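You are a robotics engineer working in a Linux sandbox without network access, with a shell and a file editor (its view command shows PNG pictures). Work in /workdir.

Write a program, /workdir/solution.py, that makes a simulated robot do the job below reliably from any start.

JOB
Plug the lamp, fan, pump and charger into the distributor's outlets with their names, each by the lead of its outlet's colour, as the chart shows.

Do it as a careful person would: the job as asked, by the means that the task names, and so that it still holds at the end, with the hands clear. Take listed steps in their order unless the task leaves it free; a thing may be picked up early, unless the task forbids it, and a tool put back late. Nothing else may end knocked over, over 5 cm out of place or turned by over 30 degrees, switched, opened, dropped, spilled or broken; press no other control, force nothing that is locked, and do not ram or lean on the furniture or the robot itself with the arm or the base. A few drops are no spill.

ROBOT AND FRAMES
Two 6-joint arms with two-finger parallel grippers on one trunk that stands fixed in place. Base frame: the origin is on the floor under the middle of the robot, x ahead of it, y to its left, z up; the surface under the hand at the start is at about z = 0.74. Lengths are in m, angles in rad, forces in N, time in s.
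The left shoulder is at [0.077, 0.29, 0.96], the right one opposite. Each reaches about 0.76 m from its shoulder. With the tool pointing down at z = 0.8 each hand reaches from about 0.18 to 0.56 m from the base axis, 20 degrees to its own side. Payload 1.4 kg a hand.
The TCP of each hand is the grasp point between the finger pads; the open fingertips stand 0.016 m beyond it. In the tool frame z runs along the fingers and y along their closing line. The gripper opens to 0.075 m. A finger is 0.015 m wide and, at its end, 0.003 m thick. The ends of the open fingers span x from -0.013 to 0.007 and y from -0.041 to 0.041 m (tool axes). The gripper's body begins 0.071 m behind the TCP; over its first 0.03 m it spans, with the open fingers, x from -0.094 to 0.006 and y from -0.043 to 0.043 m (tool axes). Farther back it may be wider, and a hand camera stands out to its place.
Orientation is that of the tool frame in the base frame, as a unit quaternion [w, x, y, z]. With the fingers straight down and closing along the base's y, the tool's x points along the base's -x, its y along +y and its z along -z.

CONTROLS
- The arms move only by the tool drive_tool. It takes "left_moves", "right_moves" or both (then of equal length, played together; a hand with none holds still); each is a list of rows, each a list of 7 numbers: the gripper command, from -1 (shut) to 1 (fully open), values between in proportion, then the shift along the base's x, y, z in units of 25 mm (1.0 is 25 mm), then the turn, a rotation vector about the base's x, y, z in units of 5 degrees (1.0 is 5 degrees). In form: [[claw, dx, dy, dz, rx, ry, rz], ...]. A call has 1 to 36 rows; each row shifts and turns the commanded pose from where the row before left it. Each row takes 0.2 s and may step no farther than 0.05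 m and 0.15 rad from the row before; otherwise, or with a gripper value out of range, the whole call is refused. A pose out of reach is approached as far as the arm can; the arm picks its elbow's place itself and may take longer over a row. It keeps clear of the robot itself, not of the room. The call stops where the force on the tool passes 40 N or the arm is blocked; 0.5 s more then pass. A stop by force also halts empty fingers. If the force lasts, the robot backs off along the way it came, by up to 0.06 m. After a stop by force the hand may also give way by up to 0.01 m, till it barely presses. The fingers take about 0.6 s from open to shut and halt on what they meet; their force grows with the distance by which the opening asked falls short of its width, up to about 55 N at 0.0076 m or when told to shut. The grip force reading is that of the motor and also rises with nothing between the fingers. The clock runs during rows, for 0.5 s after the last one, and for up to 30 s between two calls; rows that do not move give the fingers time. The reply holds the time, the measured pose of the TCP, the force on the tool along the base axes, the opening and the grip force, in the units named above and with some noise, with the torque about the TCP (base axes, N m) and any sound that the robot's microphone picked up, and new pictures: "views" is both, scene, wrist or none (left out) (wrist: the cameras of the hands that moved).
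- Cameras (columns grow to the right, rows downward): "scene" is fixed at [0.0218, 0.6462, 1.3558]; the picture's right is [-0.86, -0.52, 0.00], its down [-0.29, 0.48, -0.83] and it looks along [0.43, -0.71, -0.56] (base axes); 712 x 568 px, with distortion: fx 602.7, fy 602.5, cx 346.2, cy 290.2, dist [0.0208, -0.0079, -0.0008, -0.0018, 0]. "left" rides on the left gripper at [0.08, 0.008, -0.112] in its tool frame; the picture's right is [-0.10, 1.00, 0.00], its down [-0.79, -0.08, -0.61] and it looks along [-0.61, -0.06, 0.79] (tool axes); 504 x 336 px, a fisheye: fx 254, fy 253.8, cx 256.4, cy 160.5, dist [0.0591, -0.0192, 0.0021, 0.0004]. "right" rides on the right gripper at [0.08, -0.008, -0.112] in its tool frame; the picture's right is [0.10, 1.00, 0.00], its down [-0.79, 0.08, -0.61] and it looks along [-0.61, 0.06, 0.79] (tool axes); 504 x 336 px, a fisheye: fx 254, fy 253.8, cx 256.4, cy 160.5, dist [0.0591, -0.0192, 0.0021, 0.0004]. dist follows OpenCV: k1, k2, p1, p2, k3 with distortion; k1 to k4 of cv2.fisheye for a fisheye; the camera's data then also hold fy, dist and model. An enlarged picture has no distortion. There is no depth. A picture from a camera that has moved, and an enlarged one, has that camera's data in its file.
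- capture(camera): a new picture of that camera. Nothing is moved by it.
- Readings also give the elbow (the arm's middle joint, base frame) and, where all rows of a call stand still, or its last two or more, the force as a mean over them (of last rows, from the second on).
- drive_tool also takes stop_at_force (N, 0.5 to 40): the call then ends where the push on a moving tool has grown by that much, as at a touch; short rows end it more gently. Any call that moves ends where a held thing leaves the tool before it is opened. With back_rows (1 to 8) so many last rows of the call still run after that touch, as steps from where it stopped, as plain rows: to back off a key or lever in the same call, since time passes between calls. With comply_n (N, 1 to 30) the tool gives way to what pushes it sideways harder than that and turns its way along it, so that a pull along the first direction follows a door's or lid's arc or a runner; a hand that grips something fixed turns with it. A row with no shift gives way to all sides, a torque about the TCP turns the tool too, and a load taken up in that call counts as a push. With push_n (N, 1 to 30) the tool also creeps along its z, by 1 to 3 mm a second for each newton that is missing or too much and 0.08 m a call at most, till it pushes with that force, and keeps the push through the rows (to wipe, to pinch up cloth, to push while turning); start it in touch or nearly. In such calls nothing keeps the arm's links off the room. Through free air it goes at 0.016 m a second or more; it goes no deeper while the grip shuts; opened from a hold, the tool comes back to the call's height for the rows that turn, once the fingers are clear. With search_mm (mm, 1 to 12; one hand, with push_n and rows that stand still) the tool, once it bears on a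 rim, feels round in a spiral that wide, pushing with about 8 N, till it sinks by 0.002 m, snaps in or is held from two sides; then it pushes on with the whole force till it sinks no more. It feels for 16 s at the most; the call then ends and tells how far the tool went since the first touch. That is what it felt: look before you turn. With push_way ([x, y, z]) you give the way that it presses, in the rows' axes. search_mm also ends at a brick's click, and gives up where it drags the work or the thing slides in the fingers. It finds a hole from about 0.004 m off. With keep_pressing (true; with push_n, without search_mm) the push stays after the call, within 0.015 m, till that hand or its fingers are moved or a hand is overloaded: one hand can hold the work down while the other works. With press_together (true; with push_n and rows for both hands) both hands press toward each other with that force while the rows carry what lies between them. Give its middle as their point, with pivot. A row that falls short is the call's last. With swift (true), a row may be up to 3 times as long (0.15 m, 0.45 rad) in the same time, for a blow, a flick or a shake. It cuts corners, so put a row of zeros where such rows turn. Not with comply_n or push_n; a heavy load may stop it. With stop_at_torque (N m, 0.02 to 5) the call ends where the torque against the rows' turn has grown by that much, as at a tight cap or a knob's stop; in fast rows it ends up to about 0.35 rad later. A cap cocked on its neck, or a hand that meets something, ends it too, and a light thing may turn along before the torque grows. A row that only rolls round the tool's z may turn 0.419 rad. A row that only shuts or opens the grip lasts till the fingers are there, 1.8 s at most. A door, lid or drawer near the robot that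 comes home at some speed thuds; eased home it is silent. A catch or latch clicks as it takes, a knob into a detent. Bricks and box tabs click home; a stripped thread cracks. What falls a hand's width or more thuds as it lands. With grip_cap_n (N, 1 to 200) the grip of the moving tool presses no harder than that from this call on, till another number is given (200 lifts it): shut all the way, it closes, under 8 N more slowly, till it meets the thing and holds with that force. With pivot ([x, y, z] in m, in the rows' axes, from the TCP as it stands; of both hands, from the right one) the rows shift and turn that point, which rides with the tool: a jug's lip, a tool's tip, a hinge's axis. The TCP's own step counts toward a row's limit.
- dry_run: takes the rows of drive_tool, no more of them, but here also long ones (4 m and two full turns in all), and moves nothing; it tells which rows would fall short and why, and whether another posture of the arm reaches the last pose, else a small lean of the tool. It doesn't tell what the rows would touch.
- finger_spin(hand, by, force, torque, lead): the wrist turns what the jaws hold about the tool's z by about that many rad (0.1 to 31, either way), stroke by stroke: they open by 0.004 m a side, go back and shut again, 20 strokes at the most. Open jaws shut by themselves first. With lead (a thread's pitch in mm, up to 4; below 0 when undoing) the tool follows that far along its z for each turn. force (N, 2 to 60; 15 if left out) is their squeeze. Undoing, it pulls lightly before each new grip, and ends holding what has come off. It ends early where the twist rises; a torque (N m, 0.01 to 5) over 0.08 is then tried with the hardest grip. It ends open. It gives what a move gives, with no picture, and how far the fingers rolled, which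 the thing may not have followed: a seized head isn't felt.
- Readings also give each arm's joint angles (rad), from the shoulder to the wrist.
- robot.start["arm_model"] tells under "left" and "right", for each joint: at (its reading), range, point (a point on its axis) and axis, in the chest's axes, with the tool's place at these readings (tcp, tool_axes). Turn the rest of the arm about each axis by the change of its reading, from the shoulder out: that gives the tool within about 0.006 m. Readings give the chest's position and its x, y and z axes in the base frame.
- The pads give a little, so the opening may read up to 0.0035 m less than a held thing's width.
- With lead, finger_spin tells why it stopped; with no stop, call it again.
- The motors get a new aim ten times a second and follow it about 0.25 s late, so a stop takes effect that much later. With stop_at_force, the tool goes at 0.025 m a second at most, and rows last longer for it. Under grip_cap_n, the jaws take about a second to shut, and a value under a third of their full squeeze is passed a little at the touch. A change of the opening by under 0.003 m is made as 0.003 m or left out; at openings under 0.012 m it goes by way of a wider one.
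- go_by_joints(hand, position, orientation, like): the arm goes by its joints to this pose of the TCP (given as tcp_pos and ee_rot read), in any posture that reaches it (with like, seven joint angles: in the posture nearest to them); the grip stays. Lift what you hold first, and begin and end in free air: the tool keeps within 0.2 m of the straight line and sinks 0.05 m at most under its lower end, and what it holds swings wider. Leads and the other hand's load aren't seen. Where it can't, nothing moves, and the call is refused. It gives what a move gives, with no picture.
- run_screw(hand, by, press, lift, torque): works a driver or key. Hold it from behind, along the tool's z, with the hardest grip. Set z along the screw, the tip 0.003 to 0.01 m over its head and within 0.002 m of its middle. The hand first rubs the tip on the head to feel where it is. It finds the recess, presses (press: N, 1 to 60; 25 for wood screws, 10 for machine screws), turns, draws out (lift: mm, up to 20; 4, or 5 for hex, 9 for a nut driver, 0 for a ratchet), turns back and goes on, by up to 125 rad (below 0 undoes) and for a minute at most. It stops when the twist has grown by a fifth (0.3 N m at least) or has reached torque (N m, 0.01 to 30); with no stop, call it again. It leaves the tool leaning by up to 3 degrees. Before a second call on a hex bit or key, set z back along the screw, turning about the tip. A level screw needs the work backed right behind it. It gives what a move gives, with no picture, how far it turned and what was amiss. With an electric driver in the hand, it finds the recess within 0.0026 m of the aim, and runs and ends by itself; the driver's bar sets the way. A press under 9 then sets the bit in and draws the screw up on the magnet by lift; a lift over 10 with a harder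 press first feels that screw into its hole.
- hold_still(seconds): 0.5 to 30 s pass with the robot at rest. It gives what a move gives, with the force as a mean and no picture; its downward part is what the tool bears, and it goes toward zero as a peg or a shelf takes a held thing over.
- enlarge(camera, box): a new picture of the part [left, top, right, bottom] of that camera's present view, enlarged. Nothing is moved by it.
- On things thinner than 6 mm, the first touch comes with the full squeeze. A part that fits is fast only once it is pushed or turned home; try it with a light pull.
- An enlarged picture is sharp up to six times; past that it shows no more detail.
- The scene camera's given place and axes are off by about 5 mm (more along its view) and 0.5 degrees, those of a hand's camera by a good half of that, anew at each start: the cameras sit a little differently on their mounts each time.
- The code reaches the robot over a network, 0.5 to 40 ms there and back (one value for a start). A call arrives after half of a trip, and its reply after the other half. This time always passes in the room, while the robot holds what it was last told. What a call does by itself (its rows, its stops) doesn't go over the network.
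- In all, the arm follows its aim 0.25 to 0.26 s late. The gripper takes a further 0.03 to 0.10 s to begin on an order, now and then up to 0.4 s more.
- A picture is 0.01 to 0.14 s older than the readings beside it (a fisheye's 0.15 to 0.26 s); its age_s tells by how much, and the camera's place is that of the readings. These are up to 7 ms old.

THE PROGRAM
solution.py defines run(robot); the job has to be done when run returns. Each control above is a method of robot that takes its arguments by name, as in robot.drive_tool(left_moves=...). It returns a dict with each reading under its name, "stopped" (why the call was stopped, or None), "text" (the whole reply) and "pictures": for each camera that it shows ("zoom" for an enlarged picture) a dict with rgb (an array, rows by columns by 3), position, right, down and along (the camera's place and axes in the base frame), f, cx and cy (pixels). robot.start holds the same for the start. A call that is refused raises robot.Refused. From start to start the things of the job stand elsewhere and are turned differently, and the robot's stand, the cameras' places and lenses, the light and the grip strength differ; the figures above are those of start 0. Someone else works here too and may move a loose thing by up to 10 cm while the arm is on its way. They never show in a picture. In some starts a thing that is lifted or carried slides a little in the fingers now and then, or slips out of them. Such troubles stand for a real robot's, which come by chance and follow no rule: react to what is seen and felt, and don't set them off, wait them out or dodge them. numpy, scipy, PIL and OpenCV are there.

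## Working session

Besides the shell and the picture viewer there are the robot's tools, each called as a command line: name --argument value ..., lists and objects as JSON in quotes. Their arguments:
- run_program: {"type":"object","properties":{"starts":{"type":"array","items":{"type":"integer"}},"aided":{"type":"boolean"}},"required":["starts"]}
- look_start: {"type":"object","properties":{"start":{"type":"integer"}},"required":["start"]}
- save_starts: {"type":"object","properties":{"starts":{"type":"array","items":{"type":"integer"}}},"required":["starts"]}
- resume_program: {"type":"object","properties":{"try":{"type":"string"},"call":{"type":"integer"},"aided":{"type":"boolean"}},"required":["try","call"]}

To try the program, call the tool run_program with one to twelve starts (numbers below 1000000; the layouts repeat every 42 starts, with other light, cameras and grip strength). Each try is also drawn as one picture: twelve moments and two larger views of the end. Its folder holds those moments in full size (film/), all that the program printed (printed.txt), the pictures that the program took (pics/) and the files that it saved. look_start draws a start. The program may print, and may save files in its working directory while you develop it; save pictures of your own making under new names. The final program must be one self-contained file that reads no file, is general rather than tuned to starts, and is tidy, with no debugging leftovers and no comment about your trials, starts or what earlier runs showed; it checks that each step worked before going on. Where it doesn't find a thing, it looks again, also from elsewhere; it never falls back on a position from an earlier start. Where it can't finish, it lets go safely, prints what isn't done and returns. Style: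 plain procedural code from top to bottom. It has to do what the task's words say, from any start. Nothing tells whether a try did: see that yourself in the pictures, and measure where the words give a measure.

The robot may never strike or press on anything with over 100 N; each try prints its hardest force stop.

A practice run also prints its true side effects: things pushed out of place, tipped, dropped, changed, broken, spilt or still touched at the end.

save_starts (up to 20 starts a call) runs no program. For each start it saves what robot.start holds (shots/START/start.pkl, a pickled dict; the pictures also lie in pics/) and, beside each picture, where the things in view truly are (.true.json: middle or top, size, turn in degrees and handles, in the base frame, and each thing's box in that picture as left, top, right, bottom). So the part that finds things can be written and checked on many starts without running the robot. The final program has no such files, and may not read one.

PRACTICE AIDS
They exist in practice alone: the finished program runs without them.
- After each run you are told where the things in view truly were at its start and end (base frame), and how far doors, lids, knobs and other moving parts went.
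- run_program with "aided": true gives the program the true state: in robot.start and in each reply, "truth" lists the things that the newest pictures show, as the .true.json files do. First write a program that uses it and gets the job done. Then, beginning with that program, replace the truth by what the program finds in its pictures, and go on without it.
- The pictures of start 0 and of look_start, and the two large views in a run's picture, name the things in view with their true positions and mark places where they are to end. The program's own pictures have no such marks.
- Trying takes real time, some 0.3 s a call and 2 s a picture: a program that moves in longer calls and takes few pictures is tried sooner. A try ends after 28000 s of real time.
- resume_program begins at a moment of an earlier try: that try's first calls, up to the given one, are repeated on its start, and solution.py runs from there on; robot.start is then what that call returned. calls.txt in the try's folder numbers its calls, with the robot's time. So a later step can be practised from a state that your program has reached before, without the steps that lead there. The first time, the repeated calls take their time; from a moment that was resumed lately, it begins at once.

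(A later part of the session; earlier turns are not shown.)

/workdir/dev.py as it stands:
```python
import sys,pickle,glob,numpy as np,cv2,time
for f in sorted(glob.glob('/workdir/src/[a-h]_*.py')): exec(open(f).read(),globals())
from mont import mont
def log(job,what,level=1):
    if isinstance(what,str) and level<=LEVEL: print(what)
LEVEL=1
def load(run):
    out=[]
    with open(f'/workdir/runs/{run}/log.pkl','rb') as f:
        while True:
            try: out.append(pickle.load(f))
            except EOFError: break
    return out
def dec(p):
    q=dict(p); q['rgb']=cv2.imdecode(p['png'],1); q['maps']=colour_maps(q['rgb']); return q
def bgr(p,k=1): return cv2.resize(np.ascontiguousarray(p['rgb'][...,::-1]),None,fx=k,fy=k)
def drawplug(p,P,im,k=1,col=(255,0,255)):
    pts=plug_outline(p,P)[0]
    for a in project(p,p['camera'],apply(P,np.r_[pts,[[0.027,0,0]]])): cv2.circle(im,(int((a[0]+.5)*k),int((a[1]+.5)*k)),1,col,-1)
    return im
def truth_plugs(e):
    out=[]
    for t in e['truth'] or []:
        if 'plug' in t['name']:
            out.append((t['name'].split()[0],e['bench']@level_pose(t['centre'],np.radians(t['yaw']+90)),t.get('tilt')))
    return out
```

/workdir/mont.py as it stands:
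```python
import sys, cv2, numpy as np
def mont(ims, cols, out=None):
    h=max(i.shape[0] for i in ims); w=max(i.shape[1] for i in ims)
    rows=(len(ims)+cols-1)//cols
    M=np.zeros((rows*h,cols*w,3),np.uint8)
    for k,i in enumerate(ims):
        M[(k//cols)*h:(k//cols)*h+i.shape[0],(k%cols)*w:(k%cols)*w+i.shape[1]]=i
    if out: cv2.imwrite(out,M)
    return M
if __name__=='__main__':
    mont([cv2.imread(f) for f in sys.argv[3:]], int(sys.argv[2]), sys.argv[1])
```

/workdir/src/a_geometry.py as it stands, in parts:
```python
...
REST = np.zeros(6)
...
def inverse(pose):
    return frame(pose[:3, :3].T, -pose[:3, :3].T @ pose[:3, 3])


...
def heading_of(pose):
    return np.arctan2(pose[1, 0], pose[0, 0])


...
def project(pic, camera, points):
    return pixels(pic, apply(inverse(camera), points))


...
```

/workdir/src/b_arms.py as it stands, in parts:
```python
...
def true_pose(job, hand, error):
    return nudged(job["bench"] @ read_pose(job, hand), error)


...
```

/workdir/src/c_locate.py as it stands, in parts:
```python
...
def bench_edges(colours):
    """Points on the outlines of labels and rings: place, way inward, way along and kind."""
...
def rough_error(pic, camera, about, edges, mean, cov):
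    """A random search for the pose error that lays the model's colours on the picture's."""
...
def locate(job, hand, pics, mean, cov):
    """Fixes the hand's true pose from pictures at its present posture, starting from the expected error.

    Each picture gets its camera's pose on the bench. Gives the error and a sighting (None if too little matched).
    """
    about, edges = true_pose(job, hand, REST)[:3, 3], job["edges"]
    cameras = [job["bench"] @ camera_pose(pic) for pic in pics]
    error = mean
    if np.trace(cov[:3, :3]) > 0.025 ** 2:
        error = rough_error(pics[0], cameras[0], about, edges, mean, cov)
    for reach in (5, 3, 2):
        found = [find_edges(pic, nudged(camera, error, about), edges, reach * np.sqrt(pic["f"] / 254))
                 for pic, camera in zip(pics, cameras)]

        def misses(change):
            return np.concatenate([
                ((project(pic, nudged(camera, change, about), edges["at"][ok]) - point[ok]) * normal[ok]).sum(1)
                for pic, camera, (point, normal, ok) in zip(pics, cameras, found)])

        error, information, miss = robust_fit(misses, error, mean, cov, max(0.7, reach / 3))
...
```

```bash
cd /workdir && for s in 13 22 24; do echo == $s; grep -v score runs/013_start$s/log.txt | cut -c1-200; done; cat runs/013_start24/printed.txt | cut -c1-300 | head -20
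```

```text
== 13
   3.9    locate left n=146 err=[ 1.   1.5 -7.1] [33.8 16.2  3.5] new=[ 1.   1.5 -7.1] [33.8 16.2  3.5]
   9.4    locate right n=191 err=[ 2.4 -2.4  1.7] [-23.1 -20.2   7.7] new=[ 2.4 -2.4  1.7] [-23.1 -20.2   7.7]
   9.4 bench [ 0.483 -0.095  0.74 ] yaw -0.1 colours [0, 1, 2, 3]
  13.6    locate right n=148 err=[ 1.2 -3.2  1.4] [ 3.5 -3.1  5.2] new=[-0.2 -0.5  0.1] [-2.  -3.4 -2.4]
  13.6    locate right n=179 err=[ 1.3 -3.1  1.4] [ 3.8 -3.2  5. ] new=[-0.1 -0.4  0.1] [-1.7 -3.5 -2.6]
  16.5    locate right n=210 err=[ 2.9 -1.9  1.4] [1.  2.1 2.6] new=[0.2 0.  0.1] [ 0.7 -1.5 -2.7]
  16.5    locate right n=388 err=[ 3.  -1.8  1.4] [1.  1.3 2.4] new=[0.3 0.1 0.1] [ 0.7 -2.3 -3. ]
  21.8    locate left n=139 err=[0.7 0.8 0.5] [-2.  -0.6  0.7] new=[-0.1  0.1  0.2] [ 0.1  1.8 -0.1]
  21.8    locate left n=216 err=[0.7 0.4 0.6] [-2.7 -1.  -0.2] new=[-0.1 -0.3  0.2] [-0.7  1.4 -1. ]
  21.8 labels (0, 2, 3, 1) margin 0.89 [[0.99, 0.06, 0.14, 0.13], [0.44, 0.22, 0.62, -0.08], [0.17, 0.04, -0.09, 0.19], [0.05, 0.98, 0.17, 0.16]]
  24.1    locate left n=79 err=[1.4 0.1 0.5] [-0.4 -0.3  1. ] new=[ 0.6 -0.2  0.2] [1.5 0.7 0.8]
  29.2    locate right n=65 err=[ 2.6 -2.8  0.8] [3.1 0.7 0.1] new=[ 0.2  0.  -0. ] [ 0.7  1.1 -0. ]
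  29.2 survey r(-0.141,-0.250,-108,0.92,1.00) r(-0.189,-0.240,-108,0.84,1.00) y(-0.040,-0.239,-71,0.87,1.00) b(-0.165,0.192,91,0.80,1.00) b(-0.210,0.190,91,0.76,1.00) g(-0.103,0.273,80,0.78,1.00) g(-0
== 22
   4.0    locate left n=77 err=[-0.6 -0.9 -4.9] [10.7 40.3 -7.9] new=[-0.6 -0.9 -4.9] [10.7 40.3 -7.9]
   9.6    locate right n=89 err=[1.8 1.7 3.2] [ 3.2 -8.9  8.8] new=[1.8 1.7 3.2] [ 3.2 -8.9  8.8]
   9.6 bench [ 0.42  -0.335  0.74 ] yaw -43.3 colours [0, 1, 2, 3]
  14.4    locate right n=122 err=[ 1.  -1.8  0.1] [ 9.9 -0.2  0.9] new=[-0.7 -0.6  0.2] [ 8.4 -3.1 -4. ]
  14.4    locate right n=208 err=[ 1.6 -2.3  0.6] [11.  -1.7 -2.1] new=[-0.1 -1.2  0.8] [ 9.5 -4.5 -7. ]
  17.8    locate right n=177 err=[ 2.4 -0.9  0.4] [ 2.1  4.1 -0.1] new=[-0.2 -0.4  0. ] [0.7 1.5 0.4]
  17.8    locate right n=340 err=[ 2.5 -1.6  0.5] [ 0.5  3.4 -1.3] new=[-0.1 -1.2  0.1] [-0.8  0.7 -0.9]
  20.0    locate right n=142 err=[ 2.5 -0.3  0.6] [-7.8  3.3 -0.5] new=[-0.2  0.1  0.1] [-1.6 -0.   0.1]
  20.0    locate right n=211 err=[ 2.4 -0.4  0.5] [-7.4  3.5 -1.3] new=[-0.3 -0.1  0. ] [-1.2  0.2 -0.7]
  20.0 labels (0, 2, 3, 1) margin 0.41 [[0.17, 0.13, 0.51, 0.13], [0.15, 0.19, 0.91, -0.01], [-0.08, 0.07, 0.03, 0.79], [0.01, 0.96, 0.24, 0.07]]
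  23.6    locate right n=76 err=[ 1.5 -2.1  0. ] [ 8.1 -1.4 -4.1] new=[-0.1 -0.1 -0.1] [1.6 0.6 0. ]
  30.3    locate left n=135 err=[ 0.1 -0.1  1.3] [ 2.5 -4.6  1.4] new=[0.5 0.5 0.7] [-1.5 -0.7  1.9]
  30.3 survey b(-0.113,0.358,53,0.91,1.00) r(-0.049,-0.336,-95,0.85,1.00) y(-0.053,-0.141,-77,0.82,1.00) g(-0.069,0.219,90,0.79,1.00) y(-0.094,-0.154,-79,0.80,1.00) b(-0.077,0.331,-127,0.78,1.00) g(-0
== 24
   5.1    locate left n=155 err=[-2.3 -0.1  3.2] [-18.9   4.1   3.2] new=[-2.3 -0.1  3.2] [-18.9   4.1   3.2]
  10.6    locate right n=136 err=[ 0.3 -0.2 -1.6] [-10.9  -2.2   2.1] new=[ 0.3 -0.2 -1.6] [-10.9  -2.2   2.1]
  10.6 bench [0.527 0.007 0.74 ] yaw -1.8 colours [0, 1, 2, 3]
  14.8    locate right n=110 err=[-1.  -0.9 -0.1] [-11.8   1.2   2.4] new=[-1.  -0.6 -0.4] [-12.1   3.   -1.5]
  14.8    locate right n=143 err=[-1.4 -1.2 -0.7] [-16.1   1.    4.9] new=[-1.4 -0.9 -0.9] [-16.5   2.7   1. ]
  22.0    locate left n=204 err=[-2.   0.1 -1.9] [-5.9  0.2 -0.4] new=[ 0.1 -0.4 -0.1] [-3.5  0.3 -4.9]
  22.0    locate left n=390 err=[-1.9  0.4 -1.8] [-5.7 -0.4 -0.3] new=[ 0.1 -0.1 -0. ] [-3.3 -0.4 -4.9]
  25.4    locate left n=167 err=[-2.3 -1.1 -1.9] [ 1.4 -0.   2.5] new=[-0.3 -0.3  0.1] [ 2.1 -0.7  1.6]
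  25.4    locate left n=223 err=[-2.3 -1.3 -1.9] [ 1.3 -0.6  2. ] new=[-0.3 -0.4  0.1] [ 2.  -1.3  1. ]
  25.4 labels (0, 2, 3, 1) margin 0.80 [[0.98, 0.02, 0.43, 0.22], [0.42, 0.24, 0.98, 0.15], [0.15, 0.03, 0.05, 0.19], [0.04, 1.0, 0.24, 0.04]]
  27.7    locate left n=80 err=[-2.3 -0.7 -0.9] [-0.3  1.1  1.5] new=[ 0.2 -0.1  0.3] [0.7 0.8 0.4]
  33.3    locate right n=72 err=[-1.1 -2.  -0.2] [-11.9   2.4   5.1] new=[ 0.2 -0.5 -0.2] [2.7 1.1 1.1]
  33.3 survey b(-0.186,0.236,89,0.92,1.00) b(-0.141,0.235,88,0.85,1.00) r(-0.145,-0.308,-90,0.86,1.00) y(-0.098,-0.216,-87,0.85,1.00) y(-0.054,-0.214,-87,0.85,1.00) r(-0.100,-0.309,-89,0.82,1.00) g(-0
True 16.409714698791504 10.6
True 37.37157201766968 25.4
48.95151472091675 33.3
```

```bash
cd /workdir && cat > t5.py <<'EOF'
from dev import *
E=bench_edges([0,1,2,3])
ims=[]
for run,idx in (('013_start24',(1,2,6)),('013_start22',(0,1,2))):
    L=load(run)
    for i in idx:
        p=dec(L[i]['pics'][0]); k=3
        im=bgr(p,k)
        uv=project(p,p['camera'],E['at'])
        for a in uv: cv2.circle(im,(int((a[0]+.5)*k),int((a[1]+.5)*k)),1,(255,0,255),-1)
        ok=(uv>0).all(1)&(uv<[504,336]).all(1)
        c=(uv[ok].mean(0)*k).astype(int); y0=int(np.clip(c[1]-130,0,336*k-260))
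        ims.append(im[y0:y0+260][::-1,::-1].copy() if p['down'][2]>0 else im[y0:y0+260])
mont(ims,1,'v/a.png')
EOF
rm -f v/*.png; python3 t5.py
```

```text
(no output)
```

View /workdir/v/a.png

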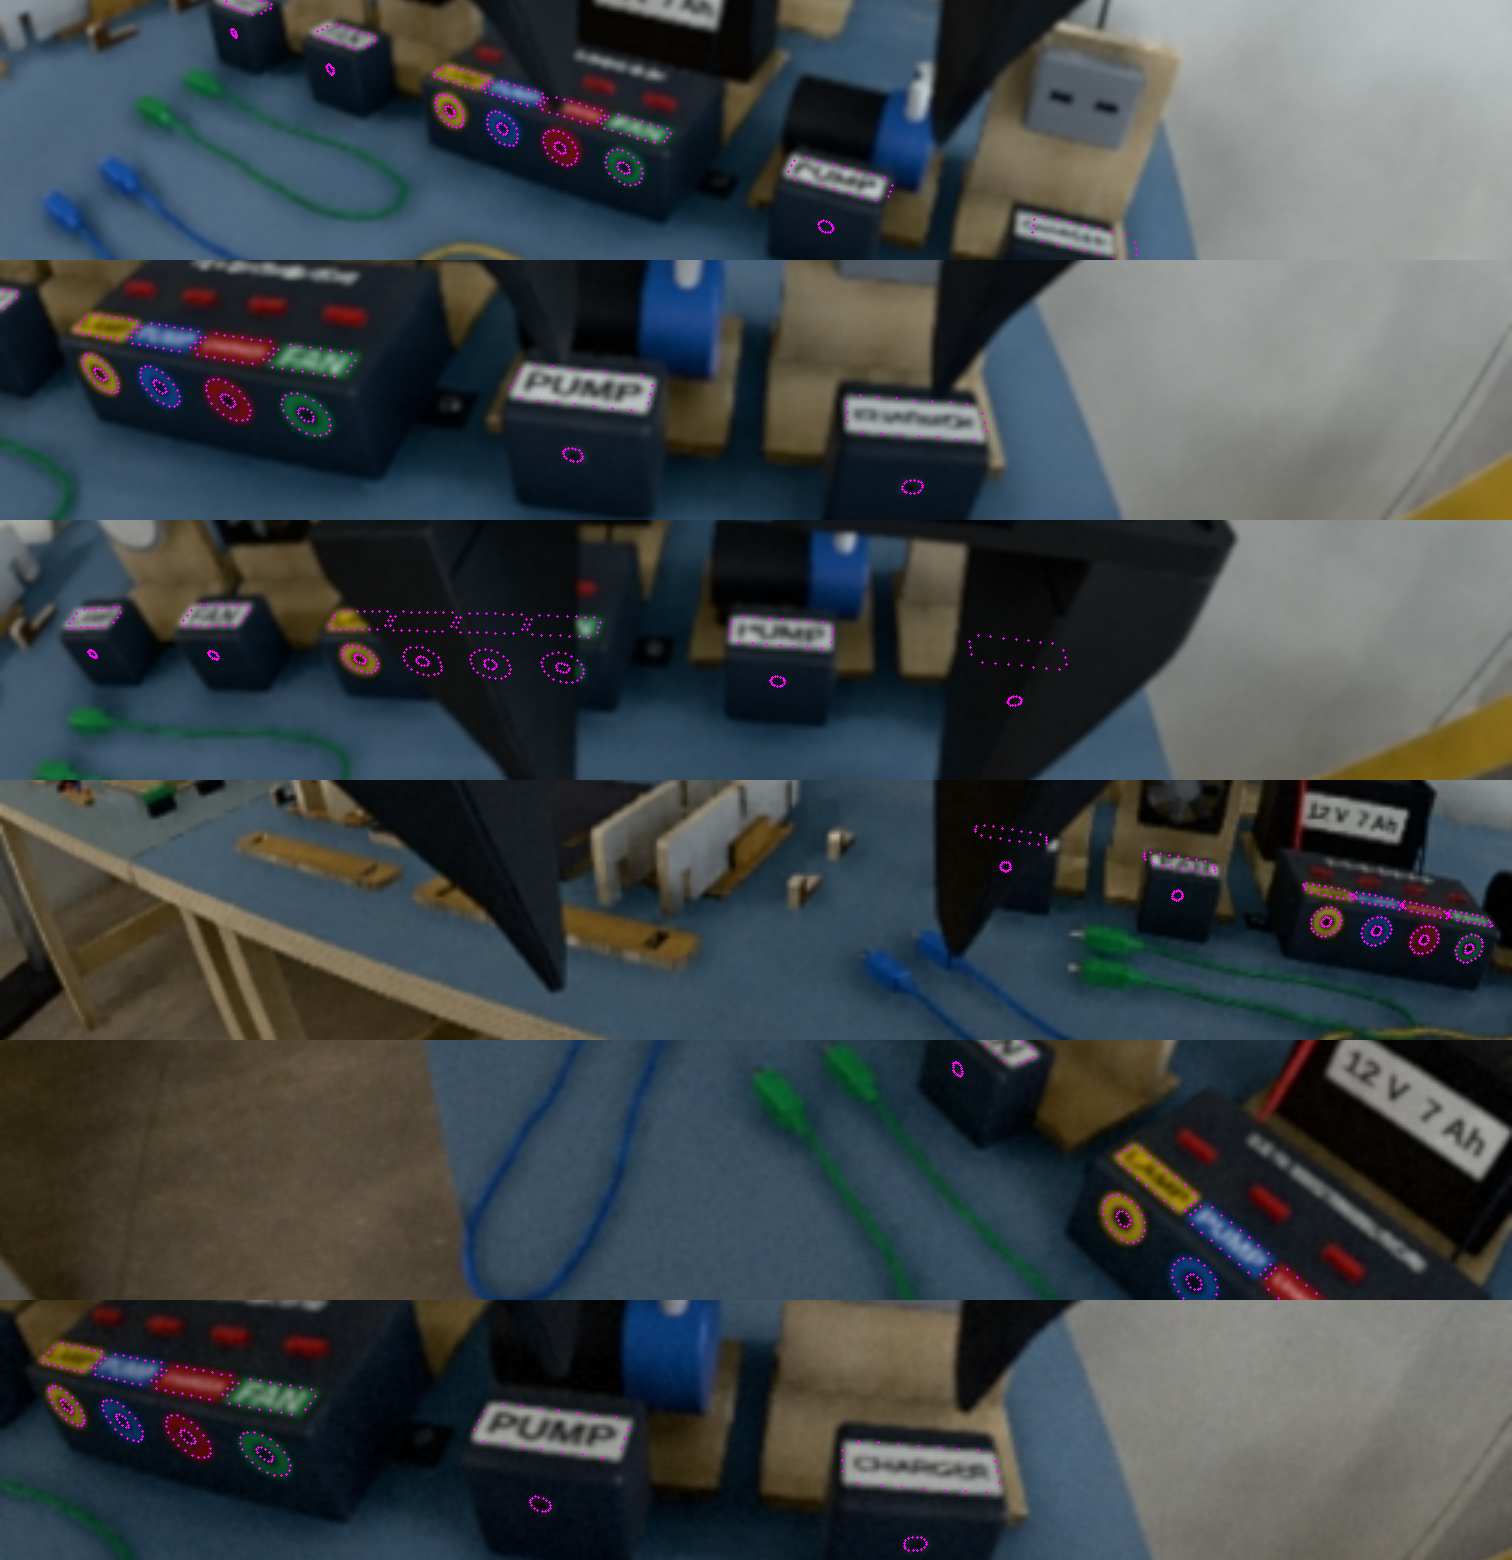

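```bash
cd /workdir && python3 - <<'EOF'
s=open('src/c_locate.py').read()
s=s.replace('''    error = mean
    if np.trace(cov[:3, :3]) > 0.025 ** 2:
        error = rough_error(pics[0], cameras[0], about, edges, mean, cov)
    for reach in (5, 3, 2):
''','''    error, unsure = mean, np.trace(cov[:3, :3]) > 0.025 ** 2
    if unsure:
        error = rough_error(pics[0], cameras[0], about, edges, mean, cov)
    for reach in REACHES if unsure else (5, 3, 2):
''')
open('src/c_locate.py','w').write(s)
EOF
cat > t5.py <<'EOF'
import dev
from dev import *
E=bench_edges([0,1,2,3])
for run in ('013_start24','013_start22','013_start13','013_start2'):
    L=load(run)
    for i,hand in ((0,'left'),(1,'right')):
        p=dec(L[i]['pics'][0]); job=dict(reply=L[i]['reply'],bench=L[i]['bench'],edges=E)
        ad = np.eye(6)
        ad[3:, :3] = np.cross(np.eye(3), true_pose(job, hand, REST)[:3, 3]).T
        cov = ad @ np.diag([0.05, 0.05, 0.04, 0.008, 0.008, 0.012]) ** 2 @ ad.T
        print(run,hand)
        for R in ((5,3,2),(9,6,4,3,2),(12,9,6,4,3,2),(8,8,8,5,5,3,2)):
            dev.REACHES=R; t=time.time()
            locate(job,hand,[p],REST,cov)
print(time.time()-t)
EOF
python3 t5.py | sed 's/new=.*//'
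```

```text
013_start24 left
   locate left n=155 err=[-2.3 -0.1  3.2] [-18.9   4.1   3.2] 
   locate left n=158 err=[-2.3  0.1  3.2] [-18.3   4.1   3.8] 
   locate left n=155 err=[-2.3 -0.1  3.2] [-18.8   4.2   3.4] 
   locate left n=155 err=[-2.3 -0.1  3.2] [-18.7   4.1   3.4] 
013_start24 right
   locate right n=136 err=[ 0.3 -0.2 -1.6] [-10.9  -2.2   2.1] 
   locate right n=136 err=[ 0.5 -0.3 -1.3] [-9.  -1.9 -0.1] 
   locate right n=133 err=[ 0.6 -0.4 -1.2] [-8.3 -1.8 -1.2] 
   locate right n=145 err=[ 0.3 -0.4 -1.6] [-11.7  -2.    1.7] 
013_start22 left
   locate left n=77 err=[-0.6 -0.9 -4.9] [10.7 40.3 -7.9] 
   locate left n=81 err=[-0.6 -0.9 -5. ] [10.3 40.6 -8.1] 
   locate left n=81 err=[-0.5 -1.1 -5.1] [10.8 41.1 -9.4] 
   locate left n=83 err=[-0.6 -1.1 -5. ] [ 9.4 41.  -9. ] 
013_start22 right
   locate right n=89 err=[1.8 1.7 3.2] [ 3.2 -8.9  8.8] 
   locate right n=83 err=[1.9 1.6 3.4] [ 3.  -9.7  8.1] 
   locate right n=100 err=[2.  2.4 3.2] [ 6.2 -9.6  9.7] 
   locate right n=99 err=[2.  1.5 3.3] [ 3.6 -9.7  7.2] 
013_start13 left
   locate left n=146 err=[ 1.   1.5 -7.1] [33.8 16.2  3.5] 
   locate left n=151 err=[ 0.9  1.5 -7.2] [34.3 16.6  3.2] 
   locate left n=145 err=[ 0.9  1.5 -7.2] [34.2 16.4  3.4] 
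   locate left n=149 err=[ 0.9  1.5 -7.2] [34.1 16.6  3.2] 
013_start13 right
   locate right n=191 err=[ 2.4 -2.4  1.7] [-23.1 -20.2   7.7] 
   locate right n=192 err=[ 2.4 -2.4  1.7] [-23.  -20.2   7.8] 
   locate right n=193 err=[ 2.4 -2.4  1.7] [-23.  -20.2   7.8] 
   locate right n=192 err=[ 2.4 -2.4  1.7] [-23.1 -20.2   7.7] 
013_start2 left
   locate left n=162 err=[0.9 0.3 0.2] [  3.4 -13.5  -1.2] 
   locate left n=161 err=[0.9 0.4 0.2] [  3.6 -13.6  -1. ] 
   locate left n=160 err=[0.9 0.4 0.2] [  3.7 -13.7  -0.9] 
   locate left n=162 err=[0.9 0.2 0.2] [  3.2 -13.4  -1.4] 
013_start2 right
   locate right n=168 err=[-0.3 -1.  -0.1] [-14.6 -13.1   6.9] 
   locate right n=165 err=[-0.3 -1.  -0.1] [-14.9 -12.8   6.9] 
   locate right n=168 err=[ 0.1 -1.2  0.4] [-12.1 -14.    3.8] 
   locate right n=162 err=[-0.3 -1.1 -0.1] [-15.  -12.9   6.7] 
0.7881038188934326
```

```bash
cd /workdir && cat > t5.py <<'EOF'
import dev
from dev import *
E=bench_edges([0,1,2,3])
L=load('013_start24'); i,hand=1,'right'
p=dec(L[i]['pics'][0]); job=dict(reply=L[i]['reply'],bench=L[i]['bench'],edges=E)
print(p.get('age_s'),p['dist'],p['f'])
ad = np.eye(6)
ad[3:, :3] = np.cross(np.eye(3), true_pose(job, hand, REST)[:3, 3]).T
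cov = ad @ np.diag([0.05, 0.05, 0.04, 0.008, 0.008, 0.012]) ** 2 @ ad.T
dev.REACHES=(5,3,2)
e0,s=locate(job,hand,[p],REST,cov)
print(np.sqrt(np.diag(s['cov'])).round(4))
rng=np.random.default_rng(0); res=[]
dev.LEVEL=0
for k in range(60):
    g=rng.multivariate_normal(e0,s['cov']*100)
    dev.rough_error=lambda *a:g
    e,s2=locate(job,hand,[p],REST,cov)
    res.append((s2['matched'] if s2 else 0,np.degrees(e[:3]).round(1).tolist(),(e[3:]*1e3).round(1).tolist()))
for r in sorted(res)[::-1][:6]: print(r)
print([ (t['name'],t['centre']) for t in L[i]['truth'] if 'plug' not in t['name'] and 'lead' not in t['name']])
print(inverse(L[i]['bench'])[:3,3],np.degrees(heading_of(inverse(L[i]['bench']))))
EOF
python3 t5.py | cut -c1-900
```

```text
0.18 [ 0.0591 -0.0192  0.0021  0.0004] 254.0
   locate right n=136 err=[ 0.3 -0.2 -1.6] [-10.9  -2.2   2.1] new=[ 0.3 -0.2 -1.6] [-10.9  -2.2   2.1]
[0.0109 0.0274 0.0141 0.0071 0.0028 0.0064]
(146, [0.0, 0.1, -1.9], [-15.0, -3.2, 7.0])
(141, [-0.1, -0.4, -2.1], [-15.8, -1.3, 4.9])
(140, [0.5, -0.5, -1.3], [-10.7, -2.9, -0.0])
(139, [0.7, -0.9, -0.9], [-8.0, -2.2, -4.0])
(136, [0.7, -0.9, -1.0], [-9.1, -2.7, -3.1])
(135, [0.4, -0.4, -1.5], [-12.6, -3.0, 2.1])
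[('walnut wedge', [0.507, 0.455, 0.751])]
[0.52  0.002 0.74 ] -4.0
```

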